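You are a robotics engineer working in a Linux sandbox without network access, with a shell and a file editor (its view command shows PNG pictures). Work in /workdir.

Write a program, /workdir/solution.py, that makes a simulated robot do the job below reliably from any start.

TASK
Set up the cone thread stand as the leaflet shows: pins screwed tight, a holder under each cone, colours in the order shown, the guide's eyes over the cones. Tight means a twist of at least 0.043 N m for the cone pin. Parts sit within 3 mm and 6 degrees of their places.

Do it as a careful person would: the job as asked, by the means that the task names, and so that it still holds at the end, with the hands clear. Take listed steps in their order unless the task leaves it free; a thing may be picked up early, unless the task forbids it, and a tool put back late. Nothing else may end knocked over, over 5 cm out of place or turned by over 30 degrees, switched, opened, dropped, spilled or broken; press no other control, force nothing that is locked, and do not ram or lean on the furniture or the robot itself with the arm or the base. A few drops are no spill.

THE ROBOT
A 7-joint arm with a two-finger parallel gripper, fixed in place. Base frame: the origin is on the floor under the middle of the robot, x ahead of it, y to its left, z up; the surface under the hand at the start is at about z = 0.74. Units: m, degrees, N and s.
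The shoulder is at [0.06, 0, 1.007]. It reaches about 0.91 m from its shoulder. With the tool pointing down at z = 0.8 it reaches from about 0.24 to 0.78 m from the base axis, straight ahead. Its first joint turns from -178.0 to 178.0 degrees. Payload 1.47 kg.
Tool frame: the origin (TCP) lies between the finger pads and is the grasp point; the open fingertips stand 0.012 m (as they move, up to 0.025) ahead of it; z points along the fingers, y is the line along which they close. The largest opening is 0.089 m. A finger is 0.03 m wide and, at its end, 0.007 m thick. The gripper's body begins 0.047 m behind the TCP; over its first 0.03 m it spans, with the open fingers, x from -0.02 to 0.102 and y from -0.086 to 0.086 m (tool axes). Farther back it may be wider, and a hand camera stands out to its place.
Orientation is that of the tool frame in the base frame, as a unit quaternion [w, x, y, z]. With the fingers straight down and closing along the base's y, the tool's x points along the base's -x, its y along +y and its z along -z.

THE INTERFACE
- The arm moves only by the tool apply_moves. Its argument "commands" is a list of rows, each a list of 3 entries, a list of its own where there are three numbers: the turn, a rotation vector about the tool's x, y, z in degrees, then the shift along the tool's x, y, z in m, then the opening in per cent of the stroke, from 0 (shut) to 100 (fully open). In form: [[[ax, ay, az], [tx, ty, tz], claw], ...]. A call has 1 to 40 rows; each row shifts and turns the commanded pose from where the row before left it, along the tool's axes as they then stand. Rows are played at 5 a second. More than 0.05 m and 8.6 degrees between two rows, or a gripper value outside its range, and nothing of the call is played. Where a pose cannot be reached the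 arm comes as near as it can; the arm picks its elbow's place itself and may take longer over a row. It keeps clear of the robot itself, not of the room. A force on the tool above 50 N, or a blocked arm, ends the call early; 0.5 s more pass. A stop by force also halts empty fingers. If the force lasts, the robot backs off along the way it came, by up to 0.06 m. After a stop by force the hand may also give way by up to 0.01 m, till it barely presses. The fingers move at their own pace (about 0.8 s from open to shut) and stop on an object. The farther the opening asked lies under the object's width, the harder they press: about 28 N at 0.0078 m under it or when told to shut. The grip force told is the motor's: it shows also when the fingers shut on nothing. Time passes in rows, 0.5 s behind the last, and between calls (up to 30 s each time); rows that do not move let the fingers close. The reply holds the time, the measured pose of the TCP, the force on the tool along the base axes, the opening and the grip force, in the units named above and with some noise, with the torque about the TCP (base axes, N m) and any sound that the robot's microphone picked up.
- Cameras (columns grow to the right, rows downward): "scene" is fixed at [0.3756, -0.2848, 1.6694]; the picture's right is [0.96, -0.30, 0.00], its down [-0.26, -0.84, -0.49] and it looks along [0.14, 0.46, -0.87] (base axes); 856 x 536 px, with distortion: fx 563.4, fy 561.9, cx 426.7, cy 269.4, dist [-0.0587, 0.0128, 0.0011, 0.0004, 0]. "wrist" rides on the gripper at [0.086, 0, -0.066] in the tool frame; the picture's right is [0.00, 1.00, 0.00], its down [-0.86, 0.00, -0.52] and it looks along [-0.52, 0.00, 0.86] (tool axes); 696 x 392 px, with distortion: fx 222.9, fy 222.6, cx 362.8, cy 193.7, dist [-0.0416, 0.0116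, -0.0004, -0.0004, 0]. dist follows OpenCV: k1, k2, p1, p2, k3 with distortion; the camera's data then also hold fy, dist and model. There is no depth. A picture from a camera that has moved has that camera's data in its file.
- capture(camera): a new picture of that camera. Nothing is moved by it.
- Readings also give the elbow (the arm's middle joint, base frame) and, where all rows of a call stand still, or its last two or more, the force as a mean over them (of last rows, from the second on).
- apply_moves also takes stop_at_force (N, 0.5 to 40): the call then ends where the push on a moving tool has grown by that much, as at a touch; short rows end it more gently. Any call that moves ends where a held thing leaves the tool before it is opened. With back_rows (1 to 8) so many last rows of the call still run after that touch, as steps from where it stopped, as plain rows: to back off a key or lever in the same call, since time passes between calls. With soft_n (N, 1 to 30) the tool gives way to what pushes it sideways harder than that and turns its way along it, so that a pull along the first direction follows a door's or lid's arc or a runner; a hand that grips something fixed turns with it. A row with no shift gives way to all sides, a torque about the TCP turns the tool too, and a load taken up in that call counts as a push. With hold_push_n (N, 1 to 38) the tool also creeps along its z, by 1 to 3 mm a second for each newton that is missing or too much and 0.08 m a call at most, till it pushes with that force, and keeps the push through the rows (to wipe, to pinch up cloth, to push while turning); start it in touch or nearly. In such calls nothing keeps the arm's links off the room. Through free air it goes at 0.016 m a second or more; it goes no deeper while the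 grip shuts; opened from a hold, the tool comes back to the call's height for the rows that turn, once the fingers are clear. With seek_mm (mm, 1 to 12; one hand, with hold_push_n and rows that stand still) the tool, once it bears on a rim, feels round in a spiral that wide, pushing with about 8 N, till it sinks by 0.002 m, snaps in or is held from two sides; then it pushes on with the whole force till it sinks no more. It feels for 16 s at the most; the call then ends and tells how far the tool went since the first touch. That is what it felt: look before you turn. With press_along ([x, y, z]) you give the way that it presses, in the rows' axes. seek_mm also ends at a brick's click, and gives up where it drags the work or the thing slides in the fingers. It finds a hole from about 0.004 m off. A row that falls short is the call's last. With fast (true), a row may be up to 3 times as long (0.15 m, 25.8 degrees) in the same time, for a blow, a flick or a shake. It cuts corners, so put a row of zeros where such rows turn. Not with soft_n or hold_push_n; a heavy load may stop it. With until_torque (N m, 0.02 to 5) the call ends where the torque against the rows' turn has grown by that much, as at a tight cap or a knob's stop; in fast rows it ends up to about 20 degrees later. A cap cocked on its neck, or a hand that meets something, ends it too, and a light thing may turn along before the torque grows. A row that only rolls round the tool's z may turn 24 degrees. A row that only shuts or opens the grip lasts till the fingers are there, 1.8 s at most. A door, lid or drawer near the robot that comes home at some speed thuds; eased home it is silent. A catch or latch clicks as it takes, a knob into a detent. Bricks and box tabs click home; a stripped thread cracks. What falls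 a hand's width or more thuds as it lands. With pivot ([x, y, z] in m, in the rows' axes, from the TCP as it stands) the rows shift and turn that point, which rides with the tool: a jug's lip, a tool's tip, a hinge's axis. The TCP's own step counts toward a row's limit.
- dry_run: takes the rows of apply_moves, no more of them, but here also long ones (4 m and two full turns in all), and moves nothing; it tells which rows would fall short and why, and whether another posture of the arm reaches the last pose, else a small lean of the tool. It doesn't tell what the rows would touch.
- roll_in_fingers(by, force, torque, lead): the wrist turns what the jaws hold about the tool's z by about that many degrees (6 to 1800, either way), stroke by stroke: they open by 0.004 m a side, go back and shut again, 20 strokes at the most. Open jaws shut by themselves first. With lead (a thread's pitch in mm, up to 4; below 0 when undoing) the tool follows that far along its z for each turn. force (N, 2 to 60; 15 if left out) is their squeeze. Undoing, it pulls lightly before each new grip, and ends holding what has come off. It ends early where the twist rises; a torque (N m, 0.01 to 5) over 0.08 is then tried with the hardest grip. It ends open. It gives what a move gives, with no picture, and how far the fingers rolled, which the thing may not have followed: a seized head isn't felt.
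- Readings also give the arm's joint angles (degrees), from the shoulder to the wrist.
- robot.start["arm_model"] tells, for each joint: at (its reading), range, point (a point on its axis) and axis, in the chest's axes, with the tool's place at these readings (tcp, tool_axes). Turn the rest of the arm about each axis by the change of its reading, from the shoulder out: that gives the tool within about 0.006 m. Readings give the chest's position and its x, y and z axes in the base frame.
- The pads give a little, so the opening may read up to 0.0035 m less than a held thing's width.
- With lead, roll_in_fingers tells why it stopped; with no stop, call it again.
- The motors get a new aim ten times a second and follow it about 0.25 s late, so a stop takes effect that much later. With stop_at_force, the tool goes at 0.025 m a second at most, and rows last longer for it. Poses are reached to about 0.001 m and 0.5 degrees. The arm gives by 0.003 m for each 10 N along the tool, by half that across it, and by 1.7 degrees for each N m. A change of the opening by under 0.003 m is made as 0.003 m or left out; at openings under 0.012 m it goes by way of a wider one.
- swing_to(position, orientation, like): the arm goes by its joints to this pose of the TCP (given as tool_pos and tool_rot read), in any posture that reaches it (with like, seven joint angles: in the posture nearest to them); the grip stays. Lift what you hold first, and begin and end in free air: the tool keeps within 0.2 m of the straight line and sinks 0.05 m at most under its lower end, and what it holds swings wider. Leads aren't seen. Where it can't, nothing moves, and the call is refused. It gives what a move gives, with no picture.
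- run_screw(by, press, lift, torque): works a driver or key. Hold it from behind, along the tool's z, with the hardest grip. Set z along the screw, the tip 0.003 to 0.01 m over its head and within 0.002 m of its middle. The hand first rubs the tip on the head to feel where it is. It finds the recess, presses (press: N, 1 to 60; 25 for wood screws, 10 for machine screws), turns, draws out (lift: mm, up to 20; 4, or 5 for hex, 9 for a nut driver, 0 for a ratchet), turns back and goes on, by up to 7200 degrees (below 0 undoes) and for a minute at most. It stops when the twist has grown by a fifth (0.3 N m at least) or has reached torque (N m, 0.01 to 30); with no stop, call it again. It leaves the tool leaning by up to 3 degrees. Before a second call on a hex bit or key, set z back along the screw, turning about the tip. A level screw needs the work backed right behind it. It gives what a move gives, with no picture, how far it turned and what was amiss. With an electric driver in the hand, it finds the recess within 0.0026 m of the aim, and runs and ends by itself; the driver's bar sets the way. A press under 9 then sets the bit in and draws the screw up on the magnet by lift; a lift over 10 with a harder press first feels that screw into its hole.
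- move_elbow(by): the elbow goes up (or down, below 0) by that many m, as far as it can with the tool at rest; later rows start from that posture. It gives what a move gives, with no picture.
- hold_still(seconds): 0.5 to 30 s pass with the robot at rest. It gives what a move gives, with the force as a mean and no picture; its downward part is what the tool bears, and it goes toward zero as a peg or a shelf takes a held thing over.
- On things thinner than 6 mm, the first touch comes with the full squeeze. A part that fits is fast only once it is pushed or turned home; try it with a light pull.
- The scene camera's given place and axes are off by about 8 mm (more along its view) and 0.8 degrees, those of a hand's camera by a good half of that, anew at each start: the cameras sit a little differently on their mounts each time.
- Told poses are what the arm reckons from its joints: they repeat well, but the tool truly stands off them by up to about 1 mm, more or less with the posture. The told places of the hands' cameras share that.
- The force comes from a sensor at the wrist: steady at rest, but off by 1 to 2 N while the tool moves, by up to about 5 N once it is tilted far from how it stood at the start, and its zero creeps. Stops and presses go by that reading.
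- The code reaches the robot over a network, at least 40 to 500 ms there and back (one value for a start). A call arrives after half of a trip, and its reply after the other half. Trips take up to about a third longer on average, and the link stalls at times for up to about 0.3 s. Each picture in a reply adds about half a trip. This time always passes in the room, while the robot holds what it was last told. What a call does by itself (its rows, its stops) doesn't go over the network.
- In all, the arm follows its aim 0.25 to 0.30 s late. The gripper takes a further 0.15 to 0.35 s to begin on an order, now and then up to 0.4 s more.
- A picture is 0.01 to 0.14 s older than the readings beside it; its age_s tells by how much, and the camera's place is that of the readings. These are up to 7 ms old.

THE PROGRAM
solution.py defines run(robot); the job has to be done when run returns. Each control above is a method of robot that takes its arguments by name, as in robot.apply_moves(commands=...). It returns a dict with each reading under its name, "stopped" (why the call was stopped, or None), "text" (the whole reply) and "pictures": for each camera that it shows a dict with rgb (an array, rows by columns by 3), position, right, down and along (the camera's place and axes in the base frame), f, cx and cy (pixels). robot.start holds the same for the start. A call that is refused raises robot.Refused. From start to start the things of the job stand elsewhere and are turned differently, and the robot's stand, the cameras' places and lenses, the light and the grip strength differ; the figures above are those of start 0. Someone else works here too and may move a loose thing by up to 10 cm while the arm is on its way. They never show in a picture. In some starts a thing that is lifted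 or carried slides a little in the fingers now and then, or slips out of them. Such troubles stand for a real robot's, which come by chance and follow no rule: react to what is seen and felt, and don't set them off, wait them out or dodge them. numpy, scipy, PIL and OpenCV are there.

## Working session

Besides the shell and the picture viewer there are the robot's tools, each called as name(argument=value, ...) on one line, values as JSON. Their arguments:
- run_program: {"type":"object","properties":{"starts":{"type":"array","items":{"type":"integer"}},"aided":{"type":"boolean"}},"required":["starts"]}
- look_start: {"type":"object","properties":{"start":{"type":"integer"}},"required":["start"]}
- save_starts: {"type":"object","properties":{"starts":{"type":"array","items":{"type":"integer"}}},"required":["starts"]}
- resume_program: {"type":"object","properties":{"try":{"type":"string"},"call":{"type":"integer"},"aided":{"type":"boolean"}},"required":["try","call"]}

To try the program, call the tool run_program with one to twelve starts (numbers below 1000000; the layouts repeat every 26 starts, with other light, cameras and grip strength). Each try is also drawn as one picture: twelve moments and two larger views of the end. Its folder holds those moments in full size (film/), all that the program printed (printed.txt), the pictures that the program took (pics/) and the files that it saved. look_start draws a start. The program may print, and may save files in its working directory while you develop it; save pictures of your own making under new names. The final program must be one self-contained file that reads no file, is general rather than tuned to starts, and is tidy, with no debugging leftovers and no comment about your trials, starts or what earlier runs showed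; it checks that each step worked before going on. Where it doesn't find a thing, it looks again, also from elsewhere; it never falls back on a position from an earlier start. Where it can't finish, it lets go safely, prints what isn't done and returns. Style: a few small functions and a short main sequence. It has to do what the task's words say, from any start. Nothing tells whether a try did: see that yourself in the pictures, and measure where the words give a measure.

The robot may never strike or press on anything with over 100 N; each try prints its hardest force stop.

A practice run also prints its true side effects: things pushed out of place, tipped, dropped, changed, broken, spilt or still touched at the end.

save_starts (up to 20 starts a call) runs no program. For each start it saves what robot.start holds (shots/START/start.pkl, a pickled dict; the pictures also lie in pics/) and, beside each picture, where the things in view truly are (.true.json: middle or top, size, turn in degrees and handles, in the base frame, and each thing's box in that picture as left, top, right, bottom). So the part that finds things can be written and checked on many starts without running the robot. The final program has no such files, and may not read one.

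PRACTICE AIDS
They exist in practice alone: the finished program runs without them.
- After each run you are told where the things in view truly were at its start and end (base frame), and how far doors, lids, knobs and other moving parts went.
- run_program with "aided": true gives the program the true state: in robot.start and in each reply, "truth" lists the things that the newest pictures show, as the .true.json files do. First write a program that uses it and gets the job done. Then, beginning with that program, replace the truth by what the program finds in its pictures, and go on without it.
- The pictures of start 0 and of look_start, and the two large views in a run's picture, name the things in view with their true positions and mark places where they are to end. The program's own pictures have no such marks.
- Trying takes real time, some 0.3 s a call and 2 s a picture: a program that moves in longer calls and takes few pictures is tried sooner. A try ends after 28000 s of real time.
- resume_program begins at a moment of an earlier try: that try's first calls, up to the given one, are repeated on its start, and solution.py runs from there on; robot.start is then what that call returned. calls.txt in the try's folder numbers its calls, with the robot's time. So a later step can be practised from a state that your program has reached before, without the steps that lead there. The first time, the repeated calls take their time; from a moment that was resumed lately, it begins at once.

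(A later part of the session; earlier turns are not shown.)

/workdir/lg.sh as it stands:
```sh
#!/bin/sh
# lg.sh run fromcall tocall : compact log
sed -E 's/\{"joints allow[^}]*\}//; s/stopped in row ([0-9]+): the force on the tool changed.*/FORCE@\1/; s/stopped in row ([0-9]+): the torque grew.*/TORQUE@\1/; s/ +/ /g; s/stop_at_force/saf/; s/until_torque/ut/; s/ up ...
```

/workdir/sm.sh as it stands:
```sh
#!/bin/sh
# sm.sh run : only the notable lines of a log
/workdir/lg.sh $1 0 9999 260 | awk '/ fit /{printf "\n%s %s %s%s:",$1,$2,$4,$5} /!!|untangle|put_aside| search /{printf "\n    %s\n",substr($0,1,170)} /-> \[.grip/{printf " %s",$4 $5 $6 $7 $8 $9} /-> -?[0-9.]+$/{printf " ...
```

run_program(starts=[1,2,4,5,7,10,11,12,13,14,15,16])

```text
start 1: the program ran to its end; ended at 972 s after 474 calls; force stops 0; side effects: none; picture: runs/029_start1/film.png
truly, at the start (base frame, m): cone stand base middle [0.659, 0.291, 0.764], turned 168.0 degrees; cone holder middle [0.402, 0.085, 0.757], turned 83.0 degrees; thread cone middle [0.721, 0.113, 0.79], turned 102.0 degrees; cone holder middle [0.601, 0.109, 0.757], turned 14.0 degrees; thread cone middle [0.406, -0.037, 0.79], turned 106.0 degrees; cone holder middle [0.512, 0.155, 0.757], turned 79.0 degrees; thread cone middle [0.657, -0.039, 0.79], turned -173.0 degrees; square mast middle [0.65, 0.475, 0.834], turned -90.0 degrees; thread guide middle [0.427, 0.453, 0.753], turned -100.0 degrees; cone pin middle [0.51, 0.475, 0.784], turned -90.0 degrees; cone pin middle [0.555, 0.475, 0.784], turned -90.0 degrees; cone pin middle [0.6, 0.475, 0.784], turned -90.0 degrees; plain roller middle [0.56, -0.11, 0.758], turned -90.0 degrees; leader roller middle [0.568, -0.166, 0.758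], turned -90.0 degrees; leader roller middle [0.568, -0.222, 0.758], turned -90.0 degrees; plain roller middle [0.56, -0.278, 0.758], turned -90.0 degrees
truly, at the end (base frame, m): cone stand base middle [0.658, 0.29, 0.764], turned 168.0 degrees; cone holder middle [0.585, 0.326, 0.775], turned 70.0 degrees; thread cone middle [0.741, 0.292, 0.812], turned 105.0 degrees; cone holder middle [0.741, 0.292, 0.775], turned -26.0 degrees; thread cone middle [0.665, 0.309, 0.812], turned 124.0 degrees; cone holder middle [0.663, 0.309, 0.775], turned 112.0 degrees; thread cone middle [0.586, 0.326, 0.812], turned -155.0 degrees; square mast middle [0.65, 0.25, 0.848], turned -102.0 degrees; thread guide middle [0.656, 0.276, 0.931], turned 167.0 degrees; cone pin middle [0.741, 0.292, 0.79], turned -71.0 degrees; cone pin middle [0.662, 0.309, 0.79], turned -102.0 degrees; cone pin middle [0.584, 0.326, 0.79], turned -125.0 degrees; cone stand leaflet middle [0.924, 0.322, 0.873], turned -90.0 degrees
truly, parts that move: pink mailer right inner wall turns from 90 (shut) to 0 (open) degrees: 0 at the start, 0 to 0 on the way, 0 at the end
cpu 83 troubles []

start 2: the program ran to its end; ended at 884 s after 459 calls; force stops 0; side effects: none; picture: runs/029_start2/film.png
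truly, at the start (base frame, m): cone stand base middle [0.212, 0.625, 0.764], turned 133.0 degrees; cone holder middle [0.358, 0.295, 0.757], turned 61.0 degrees; thread cone middle [0.23, 0.435, 0.79], turned -142.0 degrees; cone holder middle [0.368, 0.433, 0.757], turned -10.0 degrees; thread cone middle [0.177, 0.333, 0.79], turned 24.0 degrees; cone holder middle [0.268, 0.74, 0.757], turned 163.0 degrees; thread cone middle [0.402, 0.557, 0.79], turned 13.0 degrees; square mast middle [0.088, 0.76, 0.834], turned -45.0 degrees; thread guide middle [0.037, 0.537, 0.753], turned 79.0 degrees; cone pin middle [-0.011, 0.661, 0.784], turned -45.0 degrees; cone pin middle [0.021, 0.693, 0.784], turned -45.0 degrees; cone pin middle [0.053, 0.725, 0.784], turned -45.0 degrees; plain roller middle [0.439, 0.283, 0.758], turned -45.0 degrees; leader roller middle [0.484, 0.249, 0.758], turned -45.0 degrees; leader roller middle [0.523, 0.209, 0.758], turned -45.0 degrees; plain roller middle [0.557, 0.164, 0.758], turned -45.0 degrees
truly, at the end (base frame, m): cone stand base middle [0.211, 0.626, 0.764], turned 133.0 degrees; cone holder middle [0.225, 0.639, 0.775], turned 87.0 degrees; thread cone middle [0.279, 0.582, 0.812], turned -130.0 degrees; cone holder middle [0.28, 0.581, 0.775], turned -37.0 degrees; thread cone middle [0.225, 0.64, 0.812], turned 55.0 degrees; cone holder middle [0.17, 0.697, 0.775], turned 176.0 degrees; thread cone middle [0.17, 0.698, 0.812], turned 41.0 degrees; square mast middle [0.181, 0.597, 0.848], turned -47.0 degrees; thread guide middle [0.201, 0.616, 0.93], turned 133.0 degrees; cone pin middle [0.171, 0.697, 0.79], turned -30.0 degrees; cone stand leaflet middle [0.425, 0.815, 0.873], turned -46.0 degrees
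cpu 80 troubles []

start 4: the program ran to its end; ended at 972 s after 455 calls; force stops 0; side effects: none; picture: runs/029_start4/film.png
truly, at the start (base frame, m): cone stand base middle [0.515, 0.236, 0.764], turned -118.0 degrees; cone holder middle [0.622, -0.016, 0.757], turned -56.0 degrees; thread cone middle [0.743, 0.355, 0.79], turned -12.0 degrees; cone holder middle [0.702, 0.151, 0.757], turned 92.0 degrees; thread cone middle [0.723, -0.055, 0.79], turned -173.0 degrees; cone holder middle [0.75, 0.061, 0.757], turned 142.0 degrees; thread cone middle [0.506, -0.037, 0.79], turned -62.0 degrees; square mast middle [0.65, 0.425, 0.834], turned -90.0 degrees; thread guide middle [0.54, 0.54, 0.753], turned 4.0 degrees; cone pin middle [0.51, 0.425, 0.784], turned -90.0 degrees; cone pin middle [0.555, 0.425, 0.784], turned -90.0 degrees; cone pin middle [0.6, 0.425, 0.784], turned -90.0 degrees; plain roller middle [0.56, -0.16, 0.758], turned -90.0 degrees; leader roller middle [0.568, -0.216, 0.758], turned -90.0 degrees; leader roller middle [0.568, -0.272, 0.758], turned -90.0 degrees; plain roller middle [0.56, -0.328, 0.758], turned -90.0 degrees
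truly, at the end (base frame, m): cone stand base middle [0.515, 0.236, 0.764], turned -118.0 degrees; cone holder middle [0.498, 0.245, 0.775], turned -82.0 degrees; thread cone middle [0.537, 0.316, 0.812], turned -11.0 degrees; cone holder middle [0.536, 0.315, 0.775], turned 137.0 degrees; thread cone middle [0.5, 0.246, 0.812], turned -126.0 degrees; cone holder middle [0.461, 0.175, 0.775], turned -100.0 degrees; thread cone middle [0.462, 0.175, 0.812], turned -31.0 degrees; square mast middle [0.551, 0.216, 0.848], turned -29.0 degrees; thread guide middle [0.528, 0.229, 0.931], turned -119.0 degrees; cone stand leaflet middle [0.924, 0.236, 0.873], turned -92.0 degrees
truly, parts that move: pink mailer right inner wall turns from 90 (shut) to 0 (open) degrees: 0 at the start, 0 to 0 on the way, 0 at the end
cpu 83 troubles []

start 5: the program ran to its end; ended at 1104 s after 478 calls; force stops 0; side effects: none; picture: runs/029_start5/film.png
truly, at the start (base frame, m): cone stand base middle [0.611, 0.219, 0.764], turned 84.0 degrees; cone holder middle [0.546, -0.01, 0.757], turned 46.0 degrees; thread cone middle [0.747, 0.339, 0.79], turned -84.0 degrees; cone holder middle [0.444, -0.004, 0.757], turned 152.0 degrees; thread cone middle [0.64, 0.043, 0.79], turned -87.0 degrees; cone holder middle [0.76, -0.102, 0.757], turned -80.0 degrees; thread cone middle [0.483, 0.106, 0.79], turned 157.0 degrees; square mast middle [0.65, 0.425, 0.834], turned -90.0 degrees; thread guide middle [0.599, 0.557, 0.753], turned -115.0 degrees; cone pin middle [0.51, 0.425, 0.784], turned -90.0 degrees; cone pin middle [0.555, 0.425, 0.784], turned -90.0 degrees; cone pin middle [0.6, 0.425, 0.784], turned -90.0 degrees
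truly, at the end (base frame, m): cone stand base middle [0.611, 0.219, 0.764], turned 84.0 degrees; cone holder middle [0.63, 0.217, 0.775], turned 89.0 degrees; thread cone middle [0.621, 0.137, 0.812], turned -104.0 degrees; cone holder middle [0.639, 0.296, 0.775], turned 166.0 degrees; thread cone middle [0.63, 0.216, 0.812], turned -34.0 degrees; cone holder middle [0.621, 0.137, 0.775], turned -11.0 degrees; thread cone middle [0.64, 0.297, 0.812], turned 165.0 degrees; square mast middle [0.57, 0.223, 0.848], turned -96.0 degrees; thread guide middle [0.597, 0.22, 0.93], turned 84.0 degrees; cone pin middle [0.621, 0.137, 0.79], turned -92.0 degrees; cone pin middle [0.63, 0.217, 0.79], turned -67.0 degrees; cone stand leaflet middle [0.923, 0.275, 0.873], turned -92.0 degrees
truly, parts that move: pink mailer right inner wall turns from 90 (shut) to 0 (open) degrees: 0 at the start, 0 to 0 on the way, 0 at the end
Trying again, as the purple cone isn't where it was.
cpu 97 troubles [(390, "the purple cone isn't where it was"), (390, 'search cone')]

start 7: the program ran to its end; ended at 1013 s after 524 calls; force stops 0; side effects: none; picture: runs/029_start7/film.png
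truly, at the start (base frame, m): cone stand base middle [0.547, 0.238, 0.764], turned -86.0 degrees; cone holder middle [0.507, 0.0, 0.757], turned 125.0 degrees; thread cone middle [0.434, 0.087, 0.79], turned 88.0 degrees; cone holder middle [0.677, 0.132, 0.757], turned 140.0 degrees; thread cone middle [0.661, -0.056, 0.79], turned 146.0 degrees; cone holder middle [0.365, -0.052, 0.757], turned 178.0 degrees; thread cone middle [0.392, 0.323, 0.79], turned 122.0 degrees; square mast middle [0.6, 0.425, 0.834], turned -90.0 degrees; thread guide middle [0.415, 0.503, 0.753], turned 2.0 degrees; cone pin middle [0.46, 0.425, 0.784], turned -90.0 degrees; cone pin middle [0.505, 0.425, 0.784], turned -90.0 degrees; cone pin middle [0.55, 0.425, 0.784], turned -90.0 degrees; plain roller middle [0.51, -0.16, 0.758], turned -90.0 degrees; leader roller middle [0.518, -0.216, 0.758], turned -90.0 degrees; leader roller middle [0.518, -0.272, 0.758], turned -90.0 degrees; plain roller middle [0.51, -0.328, 0.758], turned -90.0 degrees
truly, at the end (base frame, m): cone stand base middle [0.547, 0.238, 0.764], turned -86.0 degrees; cone holder middle [0.534, 0.157, 0.775], turned 160.0 degrees; thread cone middle [0.524, 0.317, 0.812], turned 80.0 degrees; cone holder middle [0.523, 0.317, 0.775], turned -154.0 degrees; thread cone middle [0.529, 0.238, 0.812], turned -151.0 degrees; cone holder middle [0.529, 0.237, 0.775], turned -134.0 degrees; thread cone middle [0.535, 0.158, 0.812], turned 140.0 degrees; square mast middle [0.588, 0.241, 0.848], turned -86.0 degrees; thread guide middle [0.562, 0.239, 0.931], turned -86.0 degrees; cone stand leaflet middle [0.851, 0.168, 0.873], turned -85.0 degrees
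truly, parts that move: pink mailer right inner wall turns from 90 (shut) to 0 (open) degrees: 0 at the start, 0 to 0 on the way, 0 at the end
cpu 87 troubles []

start 10: the program ran to its end; ended at 1064 s after 451 calls; force stops 0; side effects: none; picture: runs/029_start10/film.png
truly, at the start (base frame, m): cone stand base middle [0.521, 0.313, 0.764], turned -97.0 degrees; cone holder middle [0.667, 0.064, 0.757], turned -153.0 degrees; thread cone middle [0.675, 0.384, 0.79], turned 78.0 degrees; cone holder middle [0.662, 0.285, 0.757], turned -83.0 degrees; thread cone middle [0.434, 0.12, 0.79], turned -102.0 degrees; cone holder middle [0.493, 0.031, 0.757], turned -6.0 degrees; thread cone middle [0.394, 0.313, 0.79], turned -84.0 degrees; square mast middle [0.6, 0.475, 0.834], turned -90.0 degrees; thread guide middle [0.543, 0.621, 0.753], turned -16.0 degrees; cone pin middle [0.46, 0.475, 0.784], turned -90.0 degrees; cone pin middle [0.505, 0.475, 0.784], turned -90.0 degrees; cone pin middle [0.55, 0.475, 0.784], turned -90.0 degrees
truly, at the end (base frame, m): cone stand base middle [0.521, 0.313, 0.764], turned -97.0 degrees; cone holder middle [0.512, 0.395, 0.775], turned -73.0 degrees; thread cone middle [0.512, 0.397, 0.812], turned 100.0 degrees; cone holder middle [0.492, 0.237, 0.775], turned -28.0 degrees; thread cone middle [0.502, 0.317, 0.812], turned -49.0 degrees; cone holder middle [0.502, 0.316, 0.775], turned 31.0 degrees; thread cone middle [0.492, 0.237, 0.812], turned -90.0 degrees; square mast middle [0.561, 0.309, 0.848], turned -97.0 degrees; thread guide middle [0.535, 0.312, 0.93], turned -97.0 degrees; cone stand leaflet middle [0.879, 0.274, 0.873], turned -91.0 degrees
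truly, parts that move: pink mailer right inner wall turns from 90 (shut) to 0 (open) degrees: 0 at the start, 0 to 0 on the way, 0 at the end
cpu 88 troubles []

start 11: the program ran to its end; ended at 1336 s after 585 calls; force stops 5, the hardest at 85 N; side effects: none; picture: runs/029_start11/film.png
truly, at the start (base frame, m): cone stand base middle [0.345, 0.371, 0.764], turned -49.0 degrees; cone holder middle [0.659, 0.232, 0.757], turned -23.0 degrees; thread cone middle [0.612, 0.371, 0.79], turned -67.0 degrees; cone holder middle [0.531, 0.096, 0.757], turned 84.0 degrees; thread cone middle [0.402, 0.156, 0.79], turned 53.0 degrees; cone holder middle [0.583, 0.274, 0.757], turned 22.0 degrees; thread cone middle [0.45, 0.529, 0.79], turned -132.0 degrees; square mast middle [0.301, 0.548, 0.834], turned -45.0 degrees; thread guide middle [0.17, 0.612, 0.753], turned -168.0 degrees; cone pin middle [0.202, 0.449, 0.784], turned -45.0 degrees; cone pin middle [0.233, 0.481, 0.784], turned -45.0 degrees; cone pin middle [0.265, 0.513, 0.784], turned -45.0 degrees; cone stand leaflet middle [0.64, 0.594, 0.873], turned -46.0 degrees
truly, at the end (base frame, m): cone stand base middle [0.345, 0.371, 0.764], turned -49.0 degrees; cone holder middle [0.383, 0.299, 0.775], turned 72.0 degrees; thread cone middle [0.279, 0.42, 0.812], turned -58.0 degrees; cone holder middle [0.278, 0.419, 0.775], turned 142.0 degrees; thread cone middle [0.33, 0.361, 0.812], turned 120.0 degrees; cone holder middle [0.331, 0.359, 0.775], turned 44.0 degrees; thread cone middle [0.381, 0.298, 0.812], turned -80.0 degrees; square mast middle [0.375, 0.399, 0.848], turned -49.0 degrees; thread guide middle [0.356, 0.381, 0.931], turned -48.0 degrees;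 cone stand leaflet middle [0.64, 0.594, 0.873], turned -46.0 degrees
truly, parts that move: pink mailer right inner wall turns from 90 (shut) to 0 (open) degrees: 0 at the start, 0 to 0 on the way, 0 at the end
Trying again, as the holder isn't where it was.
Trying again, as the base isn't where it was.
Trying again, as the hand didn't get to its place.
Trying again, as the hand didn't get to its place.
cpu 136 troubles [(324, "the holder isn't where it was"), (324, 'search holder'), (445, "the base isn't where it was"), (445, 'search base'), (452, "the hand didn't get to its place"), (459, "the hand didn't get to its place"), (472, 'search base'), (513, 'search guide'), (540, 'search guide')]

start 12: the program ran to its end; ended at 903 s after 449 calls; force stops 0; side effects: none; picture: runs/029_start12/film.png
truly, at the start (base frame, m): cone stand base middle [0.486, 0.235, 0.764], turned 166.0 degrees; cone holder middle [0.526, -0.038, 0.757], turned -148.0 degrees; thread cone middle [0.703, 0.391, 0.79], turned 30.0 degrees; cone holder middle [0.695, 0.15, 0.757], turned -146.0 degrees; thread cone middle [0.417, 0.084, 0.79], turned 93.0 degrees; cone holder middle [0.674, 0.04, 0.757], turned 118.0 degrees; thread cone middle [0.565, 0.08, 0.79], turned -29.0 degrees; square mast middle [0.6, 0.475, 0.834], turned -90.0 degrees; thread guide middle [0.525, 0.609, 0.753], turned 73.0 degrees; cone pin middle [0.46, 0.475, 0.784], turned -90.0 degrees; cone pin middle [0.505, 0.475, 0.784], turned -90.0 degrees; cone pin middle [0.55, 0.475, 0.784], turned -90.0 degrees; plain roller middle [0.51, -0.11, 0.758], turned -90.0 degrees; leader roller middle [0.518, -0.166, 0.758], turned -90.0 degrees
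truly, at the end (base frame, m): cone stand base middle [0.486, 0.234, 0.764], turned 166.0 degrees; cone holder middle [0.491, 0.253, 0.775], turned -132.0 degrees; thread cone middle [0.568, 0.233, 0.812], turned 1.0 degrees; cone holder middle [0.568, 0.234, 0.775], turned 169.0 degrees; thread cone middle [0.492, 0.253, 0.812], turned 80.0 degrees; cone holder middle [0.413, 0.272, 0.775], turned 74.0 degrees; thread cone middle [0.415, 0.272, 0.812], turned -28.0 degrees; square mast middle [0.477, 0.194, 0.848], turned -104.0 degrees; thread guide middle [0.483, 0.22, 0.93], turned 166.0 degrees; cone pin middle [0.491, 0.253, 0.79], turned -105.0 degrees; cone pin middle [0.413, 0.272, 0.79], turned -59.0 degrees; plain roller middle [0.51, -0.11, 0.758], turned -90.0 degrees
truly, parts that move: pink mailer right inner wall turns from 90 (shut) to 0 (open) degrees: 0 at the start, 0 to 0 on the way, 0 at the end
cpu 89 troubles []

start 13: the program ran to its end; ended at 906 s after 460 calls; force stops 0; side effects: none; picture: runs/029_start13/film.png
truly, at the start (base frame, m): cone stand base middle [0.521, 0.359, 0.764], turned -82.0 degrees; cone holder middle [0.348, 0.211, 0.757], turned -7.0 degrees; thread cone middle [0.735, 0.178, 0.79], turned 6.0 degrees; cone holder middle [0.389, 0.331, 0.757], turned 63.0 degrees; thread cone middle [0.485, 0.01, 0.79], turned 159.0 degrees; cone holder middle [0.719, 0.075, 0.757], turned -156.0 degrees; thread cone middle [0.694, 0.275, 0.79], turned 50.0 degrees; square mast middle [0.6, 0.525, 0.834], turned -90.0 degrees; thread guide middle [0.482, 0.664, 0.753], turned -108.0 degrees; cone pin middle [0.46, 0.525, 0.784], turned -90.0 degrees; cone pin middle [0.505, 0.525, 0.784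], turned -90.0 degrees; cone pin middle [0.55, 0.525, 0.784], turned -90.0 degrees; plain roller middle [0.51, -0.06, 0.758], turned -90.0 degrees; leader roller middle [0.518, -0.116, 0.758], turned -90.0 degrees; leader roller middle [0.518, -0.172, 0.758], turned -90.0 degrees; plain roller middle [0.51, -0.228, 0.758], turned -90.0 degrees
truly, at the end (base frame, m): cone stand base middle [0.521, 0.359, 0.764], turned -82.0 degrees; thread cone middle [0.491, 0.436, 0.812], turned 90.0 degrees; cone holder middle [0.502, 0.356, 0.775], turned 57.0 degrees; thread cone middle [0.503, 0.358, 0.812], turned -131.0 degrees; cone holder middle [0.491, 0.436, 0.775], turned -89.0 degrees; thread cone middle [0.513, 0.278, 0.812], turned 87.0 degrees; square mast middle [0.562, 0.364, 0.848], turned -82.0 degrees; thread guide middle [0.535, 0.361, 0.93], turned -82.0 degrees; cone pin middle [0.491, 0.435, 0.79], turned -37.0 degrees; cone pin middle [0.502, 0.356, 0.79], turned -68.0 degrees; cone stand leaflet middle [0.871, 0.447, 0.873], turned -89.0 degrees
truly, parts that move: pink mailer right inner wall turns from 90 (shut) to 0 (open) degrees: 0 at the start, 0 to 0 on the way, 0 at the end
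Trying again, as the holder isn't where it was.
cpu 94 troubles [(304, "the holder isn't where it was"), (304, 'search holder')]

start 14: the program ran to its end; ended at 3334 s after 1604 calls; force stops 0; side effects: none; picture: runs/029_start14/film.png
truly, at the start (base frame, m): cone stand base middle [0.579, 0.304, 0.764], turned 162.0 degrees; cone holder middle [0.396, -0.272, 0.757], turned 120.0 degrees; thread cone middle [0.564, -0.106, 0.79], turned -61.0 degrees; cone holder middle [0.638, -0.333, 0.757], turned 4.0 degrees; thread cone middle [0.431, -0.09, 0.79], turned 37.0 degrees; cone holder middle [0.64, -0.013, 0.757], turned -145.0 degrees; thread cone middle [0.476, 0.033, 0.79], turned -44.0 degrees; square mast middle [0.6, 0.175, 0.834], turned -90.0 degrees; thread guide middle [0.364, 0.079, 0.753], turned -91.0 degrees; cone pin middle [0.46, 0.175, 0.784], turned -90.0 degrees; cone pin middle [0.505, 0.175, 0.784], turned -90.0 degrees; cone pin middle [0.55, 0.175, 0.784], turned -90.0 degrees; cone stand leaflet middle [0.818, -0.047, 0.873], turned -95.0 degrees
truly, at the end (base frame, m): cone stand base middle [0.579, 0.304, 0.764], turned 162.0 degrees; cone holder middle [0.396, -0.272, 0.757], turned 120.0 degrees; thread cone middle [0.564, -0.106, 0.79], turned -61.0 degrees; cone holder middle [0.888, 0.369, 0.76], turned 89.0 degrees; thread cone middle [0.568, -0.24, 0.764], turned -63.0 degrees; cone holder middle [0.64, -0.013, 0.757], turned -145.0 degrees; thread cone middle [0.476, 0.033, 0.79], turned -44.0 degrees; square mast middle [0.6, 0.175, 0.834], turned -90.0 degrees; thread guide middle [0.364, 0.079, 0.753], turned -91.0 degrees; cone pin middle [0.661, 0.297, 0.79], turned -76.0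 degrees; cone pin middle [0.585, 0.322, 0.79], turned -48.0 degrees; cone pin middle [0.508, 0.347, 0.79], turned -95.0 degrees; address label middle [0.623, 0.48, 0.815], turned -90.0 degrees; label feeder middle [0.661, 0.48, 0.777], turned -90.0 degrees; binding pack middle [0.42, 0.485, 0.748], turned -6.0 degrees; pink mailer right inner wall middle [0.465, 0.595, 0.741], turned to 0.0 degrees (shut 90.0, open 0.0)
truly, parts that move: pink mailer right inner wall turns from 90 (shut) to 0 (open) degrees: 0 at the start, 0 to 0 on the way, 0 at the end; pink mailer right wall top turns from 90 (shut) to 0 (open) degrees: 0 at the start, 0 to 0 on the way, 0 at the end; pink mailer right front ear turns from 90 (shut) to 0 (open) degrees: -0 at the start, -0 to -0 on the way, -0 at the end
Trying again, as the holder slipped out.
Trying again, as the holder wasn't found.
Trying again, as the holder wasn't found.
Trying again, as the holder wasn't found.
Trying again, as the holder wasn't found.
Trying again, as the holder wasn't found.
Trying again, as the holder wasn't found.
Trying again, as the holder wasn't found.
Trying again, as the holder wasn't found.
Trying again, as the holder wasn't found.
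Trying again, as the holder wasn't found.
Trying again, as the holder wasn't found.
Trying again, as the holder wasn't found.
Stopped, as the holder couldn't be fitted. Not fitted: holder, holder, holder, cream cone, purple cone, orange cone, mast, guide
cpu 1053 troubles [(319, 'the holder slipped out'), (319, 'search holder'), (407, "the holder wasn't found"), (407, 'search holder'), (518, 'search holder'), (615, "the holder wasn't found"), (615, 'search holder'), (714, "the holder wasn't found"), (714, 'search holder'), (815, "the holder wasn't found"), (815, 'search holder'), (913, "the holder wasn't found"), (913, 'search holder'), (1014, "the holder wasn't found"), (1014, 'search holder'), (1113, "the holder wasn't found"), (1113, 'search holder'), (1211, "the holder wasn't found"), (1211, 'search holder'), (1308, "the holder wasn't found"), (1308, 'search holder'), (1405, "the holder wasn't found"), (1405, 'search holder'), (1504, "the holder wasn't found"), (1504, 'search holder'), (1603, "the holder wasn't found"), (1603, "the holder couldn't be fitted")]

start 15: the program ran to its end; ended at 3693 s after 1629 calls; force stops 0; side effects: none; picture: runs/029_start15/film.png
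truly, at the start (base frame, m): cone stand base middle [0.369, 0.571, 0.764], turned -36.0 degrees; cone holder middle [0.43, 0.259, 0.757], turned 94.0 degrees; thread cone middle [0.559, 0.474, 0.79], turned 104.0 degrees; cone holder middle [0.548, 0.274, 0.757], turned 121.0 degrees; thread cone middle [0.467, 0.377, 0.79], turned -152.0 degrees; cone holder middle [0.65, 0.403, 0.757], turned 31.0 degrees; thread cone middle [0.374, 0.351, 0.79], turned -130.0 degrees; square mast middle [0.23, 0.689, 0.834], turned -45.0 degrees; thread guide middle [0.158, 0.784, 0.753], turned 151.0 degrees; cone pin middle [0.131, 0.59, 0.784], turned -45.0 degrees; cone pin middle [0.163, 0.622, 0.784], turned -45.0 degrees; cone pin middle [0.194, 0.654, 0.784], turned -45.0 degrees; plain roller middle [0.58, 0.212, 0.758], turned -45.0 degrees; leader roller middle [0.625, 0.178, 0.758], turned -45.0 degrees; turned leg middle [0.647, -0.06, 0.791], turned -45.0 degrees; leader roller middle [0.665, 0.138, 0.758], turned -45.0 degrees
truly, at the end (base frame, m): cone stand base middle [0.369, 0.571, 0.764], turned -36.0 degrees; cone holder middle [0.357, 0.556, 0.775], turned -168.0 degrees; thread cone middle [0.293, 0.604, 0.812], turned 127.0 degrees; cone holder middle [0.293, 0.604, 0.775], turned 144.0 degrees; thread cone middle [0.356, 0.555, 0.812], turned -81.0 degrees; cone holder middle [0.422, 0.509, 0.775], turned 117.0 degrees; thread cone middle [0.424, 0.508, 0.812], turned 179.0 degrees; square mast middle [0.394, 0.609, 0.843], turned -36.0 degrees; thread guide middle [0.383, 0.597, 0.855], turned -36.0 degrees; plain roller middle [0.58, 0.212, 0.758], turned -45.0 degrees; leader roller middle [0.625, 0.178, 0.758], turned -45.0 degrees; leader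 roller middle [0.665, 0.138, 0.758], turned -45.0 degrees; plain roller middle [0.699, 0.093, 0.758], turned -45.0 degrees
truly, parts that move: pink mailer right inner wall turns from 90 (shut) to 0 (open) degrees: 0 at the start, 0 to 0 on the way, 0 at the end
Trying again, as the mast didn't go in.
Trying again, as the guide wasn't found.
Trying again, as the guide wasn't found.
Trying again, as the guide wasn't found.
Trying again, as the guide wasn't found.
Trying again, as the guide wasn't found.
Trying again, as the guide wasn't found.
Trying again, as the guide wasn't found.
Trying again, as the guide wasn't found.
Trying again, as the guide wasn't found.
Trying again, as the guide wasn't found.
Trying again, as the guide wasn't found.
Trying again, as the guide wasn't found.
Stopped, as the guide couldn't be fitted. Not fitted: guide
cpu 642 troubles [(471, "the mast didn't go in"), (504, 'search mast'), (614, 'search guide'), (643, 'search guide'), (726, "the guide wasn't found"), (726, 'search guide'), (808, "the guide wasn't found"), (808, 'search guide'), (892, "the guide wasn't found"), (892, 'search guide'), (973, "the guide wasn't found"), (973, 'search guide'), (1056, "the guide wasn't found"), (1056, 'search guide'), (1139, "the guide wasn't found"), (1139, 'search guide'), (1222, "the guide wasn't found"), (1222, 'search guide'), (1301, "the guide wasn't found"), (1301, 'search guide'), (1383, "the guide wasn't found"), (1383, 'search guide'), (1465, "the guide wasn't found"), (1465, 'search guide'), (1546, "the guide wasn't found"), (1546, 'search guide'), (1628, "the guide wasn't found"), (1628, "the guide couldn't be fitted")]

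start 16: the program ran to its end; ended at 918 s after 450 calls; force stops 0; side effects: none; picture: runs/029_start16/film.png
truly, at the start (base frame, m): cone stand base middle [0.57, 0.219, 0.764], turned 101.0 degrees; cone holder middle [0.389, 0.346, 0.757], turned -1.0 degrees; thread cone middle [0.473, -0.004, 0.79], turned 139.0 degrees; cone holder middle [0.399, 0.222, 0.757], turned -159.0 degrees; thread cone middle [0.375, 0.054, 0.79], turned 158.0 degrees; cone holder middle [0.622, 0.032, 0.757], turned 144.0 degrees; thread cone middle [0.712, 0.195, 0.79], turned 47.0 degrees; square mast middle [0.6, 0.475, 0.834], turned -90.0 degrees; thread guide middle [0.451, 0.603, 0.753], turned 120.0 degrees; cone pin middle [0.46, 0.475, 0.784], turned -90.0 degrees; cone pin middle [0.505, 0.475, 0.784], turned -90.0 degrees; cone pin middle [0.55, 0.475, 0.784], turned -90.0 degrees; plain roller middle [0.51, -0.11, 0.758], turned -90.0 degrees; leader roller middle [0.518, -0.166, 0.758], turned -90.0 degrees; leader roller middle [0.518, -0.222, 0.758], turned -90.0 degrees; plain roller middle [0.51, -0.278, 0.758], turned -90.0 degrees
truly, at the end (base frame, m): cone stand base middle [0.57, 0.219, 0.764], turned 101.0 degrees; cone holder middle [0.605, 0.144, 0.775], turned -63.0 degrees; thread cone middle [0.606, 0.144, 0.812], turned 146.0 degrees; cone holder middle [0.589, 0.223, 0.775], turned -145.0 degrees; thread cone middle [0.589, 0.224, 0.812], turned -147.0 degrees; cone holder middle [0.573, 0.301, 0.775], turned 125.0 degrees; thread cone middle [0.573, 0.302, 0.812], turned 103.0 degrees; square mast middle [0.53, 0.21, 0.848], turned -79.0 degrees; thread guide middle [0.556, 0.216, 0.93], turned 101.0 degrees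; cone pin middle [0.605, 0.144, 0.79], turned -89.0 degrees; cone pin middle [0.589, 0.222, 0.79], turned -109.0 degrees; cone pin middle [0.573, 0.301, 0.79], turned -122.0 degrees; cone stand leaflet middle [0.88, 0.336, 0.873], turned -90.0 degrees; plain roller middle [0.51, -0.11, 0.758], turned -90.0 degrees
truly, parts that move: pink mailer right inner wall turns from 90 (shut) to 0 (open) degrees: 0 at the start, 0 to 0 on the way, 0 at the end
cpu 90 troubles []
```

```bash
cd /workdir; ./sm.sh 029_start11 | tail -22; ./lg.sh 029_start11 436 475 215 | grep -v 'review\|lower\|scan'
```

```text
    1042.0 #445 search base[339.7 378.1 740. ] y-48.6 LOST

    1045.6 #447 untangle 53.513

    1054.6 #452 !! TROUBLE the hand didn't get to its place 0.35

    1054.6 #452 put_aside

    1056.9 #454 untangle 51.975

    1064.7 #459 !! TROUBLE the hand didn't get to its place 0.35

    1064.7 #459 put_aside

    1066.8 #461 untangle 32.692
 L15.8
    1088.1 #472 search base[339.7 378.1 740. ] y-48.6 LOST

    1168.4 #513 search guide[446.4 247.3 740. ] y-150.0 LOST
 (turn90t-15L7o54s0c3.0) L0.8
    1240.0 #540 search guide[572.7 226.4 740. ] y-60.0 LOST
 (turn90t0L7o54s0c1.6) L20.1 L20.2 L20.0 L20.2 L20.3 L0.1 True0.6
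1022.2 #436 . 4 {'saf': 8} [175. 586. 771.9] h11.9 t0.0 F [ 0.8 0.1 -0.9] M0.010 w53.9 g0 J70,39,11,96,-9,46,73 e27 
1025.5 #437 confirm guide[174.6 586.4 740. ] y-167.9 2
1025.5 #437 -> guide[173.9 586.3 740. ] y-167.6 0.44
1025.5 #438 . 1 [175. 586.1 772. ] h11.9 t0.0 F [ 0.7 0.4 -0.9] M0.010 w25.9 g28 J70,39,11,96,-9,46,73 e27 
1028.0 #439 . 5 [175.2 586.5 802.2] h11.9 t0.0 F [ 0.8 0.2 -1. ] M0.010 w25.9 g28 J69,36,12,96,-9,49,72 e26 
1030.1 #439 set_down place[375.2 399.2 918. ]
1030.1 #439 aim place[375.2 399.2 918. ]
1030.1 #441 . 23 [375. 401.2 988.2] h131.4 t-0.1 F [ 0.7 0.3 -1.1] M0.000 w25.9 g27 J23,8,31,105,-5,68,-76 e18 
1038.2 #442 check_load
1038.2 #442 -> load moved [-0. 0.8 0. ] lean 0.1 y0.5 [0.49, 0.36, 0.35, 0.39, 0.36, 0.37, 0.4, 0.15, 0.07, 0.18] [] est mid [375.7 401.3 969.2]
1038.2 #442 confirm base[344.4 372.2 740. ] y-48.7
1038.2 #442 -> base[339.7 378.1 740. ] y-48.6 0.42
1038.2 #444 . 3 [369.6 404.8 988.1] h131.4 t-0.1 F [ 0.8 0.2 -1.3] M-0.010 w25.9 g28 J23,8,32,105,-5,68,-75 e19 
1042.0 #445 check_load
1042.0 #445 -> load moved [ 0.1 -0.1 -0. ] lean 0.1 y0.6 [0.54, 0.47, 0.45, 0.44, 0.44, 0.15, 0.44, 0.21, 0.19, 0.19] [] est mid [370.4 404.8 969.1]
1042.0 #445 confirm base[339.7 378.1 740. ] y-48.6
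1042.0 #445 !! TROUBLE the base isn't where it was 0.35
1042.0 #445 search base[339.7 378.1 740. ] y-48.6 LOST
1042.0 #447 . 20 [375.3 412.9 966.1] h131.4 t-0.8 F [0.4 0.2 3. ] M0.010 w25.9 g28 J24,9,31,108,-7,63,-74 e22 stopped in row 3: the force on the tool passed its limit at 61 N (the readings are from after the stop); 
1045.6 #447 untangle 53.513
1045.6 #448 . 5 [ 375.3 412.1 1063.8] h131.4 t-0.7 F [ 0.6 0.3 -1.2] M0.000 w25.9 g28 J24,7,32,94,-5,78,-75 e16 {'stops so far': '1, the hardest at 61 N'}
1047.5 #449 . swing 0 [ 328. 361.4 1112.2] h53.7 t0.1 F [ 0.9 0.2 -1.4] M0.000 w25.9 g28 J52,-5,2,98,0,86,-1 e1 {'stops so far': '1, the hardest at 61 N'}
1050.1 #450 . 2 [ 327.5 362.2 1112. ] h53.2 t-0.1 F [ 0.9 0.4 -1.3] M0.000 w25.9 g28 J52,-5,2,98,0,86,0 e1 {'stops so far': '1, the hardest at 61 N'}
1051.5 #452 . 32 [333.6 369.5 891.6] h53.7 t1.4 F [ 0.2 -0.9 1.5] M0.070 w25.9 g28 J49,3,4,127,1,49,-1 e1 stopped in row 7: the force on the tool passed its limit at 78 N (the readings are from after the stop); the 
1054.6 #452 !! TROUBLE the hand didn't get to its place 0.35
1054.6 #452 put_aside
1054.6 #452 set_down place[351.9 372.2 740. ] table y-120
1054.6 #452 aim place[351.9 372.2 740. ] table y-120
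1054.6 #454 . 9 [340.2 378.3 890.6] h53.7 t3.4 F [ 0.5 -0.5 1.9] M0.040 w25.9 g28 J49,3,4,127,1,46,-2 e2 stopped in row 3: the force on the tool passed its limit at 61 N (the readings are from after the stop); the c
1056.9 #454 untangle 51.975
1056.9 #455 . 6 [ 340.2 378.7 1066.3] h53.7 t3.4 F [ 0.9 0.2 -1.3] M0.000 w25.9 g28 J48,-4,5,106,1,75,-1 e2 {'stops so far': '3, the hardest at 78 N'}
1059.1 #456 . swing 0 [ 337.5 354. 1111.5] h51.8 t0.1 F [ 0.7 0.2 -1.4] M0.000 w25.9 g28 J47,-5,5,99,0,86,-0 e2 {'stops so far': '3, the hardest at 78 N'}
1060.6 #457 . 2 [ 337.2 354.4 1111.7] h52.0 t0.1 F [ 0.7 0.3 -1.2] M0.000 w25.9 g28 J47,-5,5,99,0,86,-0 e2 {'stops so far': '3, the hardest at 78 N'}
1061.9 #459 . 23 [336.3 352.7 900.1] h52.0 t0.0 F [-0.7 -1.8 1.9] M0.050 w26.2 g28 J45,1,7,128,-0,52,0 e1 stopped in row 7: the force on the tool passed its limit at 85 N (the readings are from after the stop); the 
1064.7 #459 !! TROUBLE the hand didn't get to its place 0.35
1064.7 #459 put_aside
1064.7 #459 set_down place[446.4 247.3 740. ] table y-150
1064.7 #459 aim place[446.4 247.3 740. ] table y-150
1064.7 #461 . 14 [340.1 355. 899.2] h52.1 t0.5 F [ 0.3 -1.2 2.5] M0.060 w26.9 g28 J45,1,7,128,-1,51,0 e1 stopped in row 3: the force on the tool passed its limit at 68 N (the readings are from after the stop); the c
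1066.8 #461 untangle 32.692
1066.8 #462 . 6 [ 340.6 354.6 1062.7] h51.9 t0.7 F [ 0.7 0.4 -1.1] M0.000 w26.9 g28 J44,-6,7,108,0,77,-1 e4 {'stops so far': '5, the hardest at 85 N'}
1069.0 #463 . swing 0 [ 439.4 241.8 1112.7] h32.6 t-0.0 F [ 0.9 0.4 -1.3] M0.000 w26.9 g28 J34,-5,-2,98,-0,86,0 e1 {'stops so far': '5, the hardest at 85 N'}
1070.6 #464 . 2 [ 438.9 243.2 1111.4] h32.6 t-0.0 F [ 0.7 0.5 -1.2] M0.010 w26.9 g28 J34,-5,-1,99,-0,86,0 e1 {'stops so far': '5, the hardest at 85 N'}
1072.0 #466 . 23 [444.9 246.4 802.2] h30.7 t-1.0 F [-0.9 -3.7 2.1] M0.410 w25.9 g28 J33,14,-0,130,0,38,2 e1 {'stops so far': '5, the hardest at 85 N'}
1078.2 #467 check_load
1078.2 #467 -> load moved [0. 0. 0.] lean 1.0 y0.6 [0.29, 0.28, 0.3, 0.26, 0.2, 0.23, 0.21, 0.19, 0.25, 0.22] [] est mid [444.5 245.4 783.2]
1078.2 #467 -> [446.4 247.3 740. ] h30.0 t180.0 cpu0.6
1078.2 #468 . 4 [445.2 246.5 800.7] h30.3 t-0.2 F [-1.7 -5.7 1.3] M0.580 w26.2 g28 J33,13,-0,131,0,36,2 e0 {'stops so far': '5, the hardest at 85 N'}
1080.9 #469 . 3 {'saf': 4} [445.5 247.8 798.6] h30.3 t0.1 F [-2.9 -5.3 1. ] M0.560 w26.2 g28 J33,14,-0,131,-0,35,3 e1 {'stops so far': '5, the hardest at 85 N'}
1082.5 #470 . 14 {'saf': 4} [447.3 250.1 787.8] h29.7 t0.6 F [-1.6 -0.6 -0.5] M0.130 w26.2 g28 J33,15,0,131,0,33,3 e1 FORCE@6
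1084.7 #470 -> 15.8
1084.7 #470 let_go
1084.7 #471 . 1 [449.3 252. 788.6] h29.0 t1.1 F [ 0.6 0.4 -1.2] M0.010 w53.6 g0 J33,15,0,131,0,33,4 e1 {'stops so far': '5, the hardest at 85 N'}
1086.3 #472 . 4 [449.4 252.2 843.6] h29.0 t1.1 F [ 0.5 0.3 -1.1] M0.000 w53.6 g0 J33,8,0,129,0,41,4 e1 {'stops so far': '5, the hardest at 85 N'}
1088.1 #472 search base[339.7 378.1 740. ] y-48.6 LOST
1088.1 #474 . 19 [339. 377.6 984.8] h-81.5 t-0.1 F [ 0.6 0.4 -0.9] M0.000 w88.6 g0 J44,-1,10,115,-0,66,135 e1 {'stops so far': '5, the hardest at 85 N'}
```

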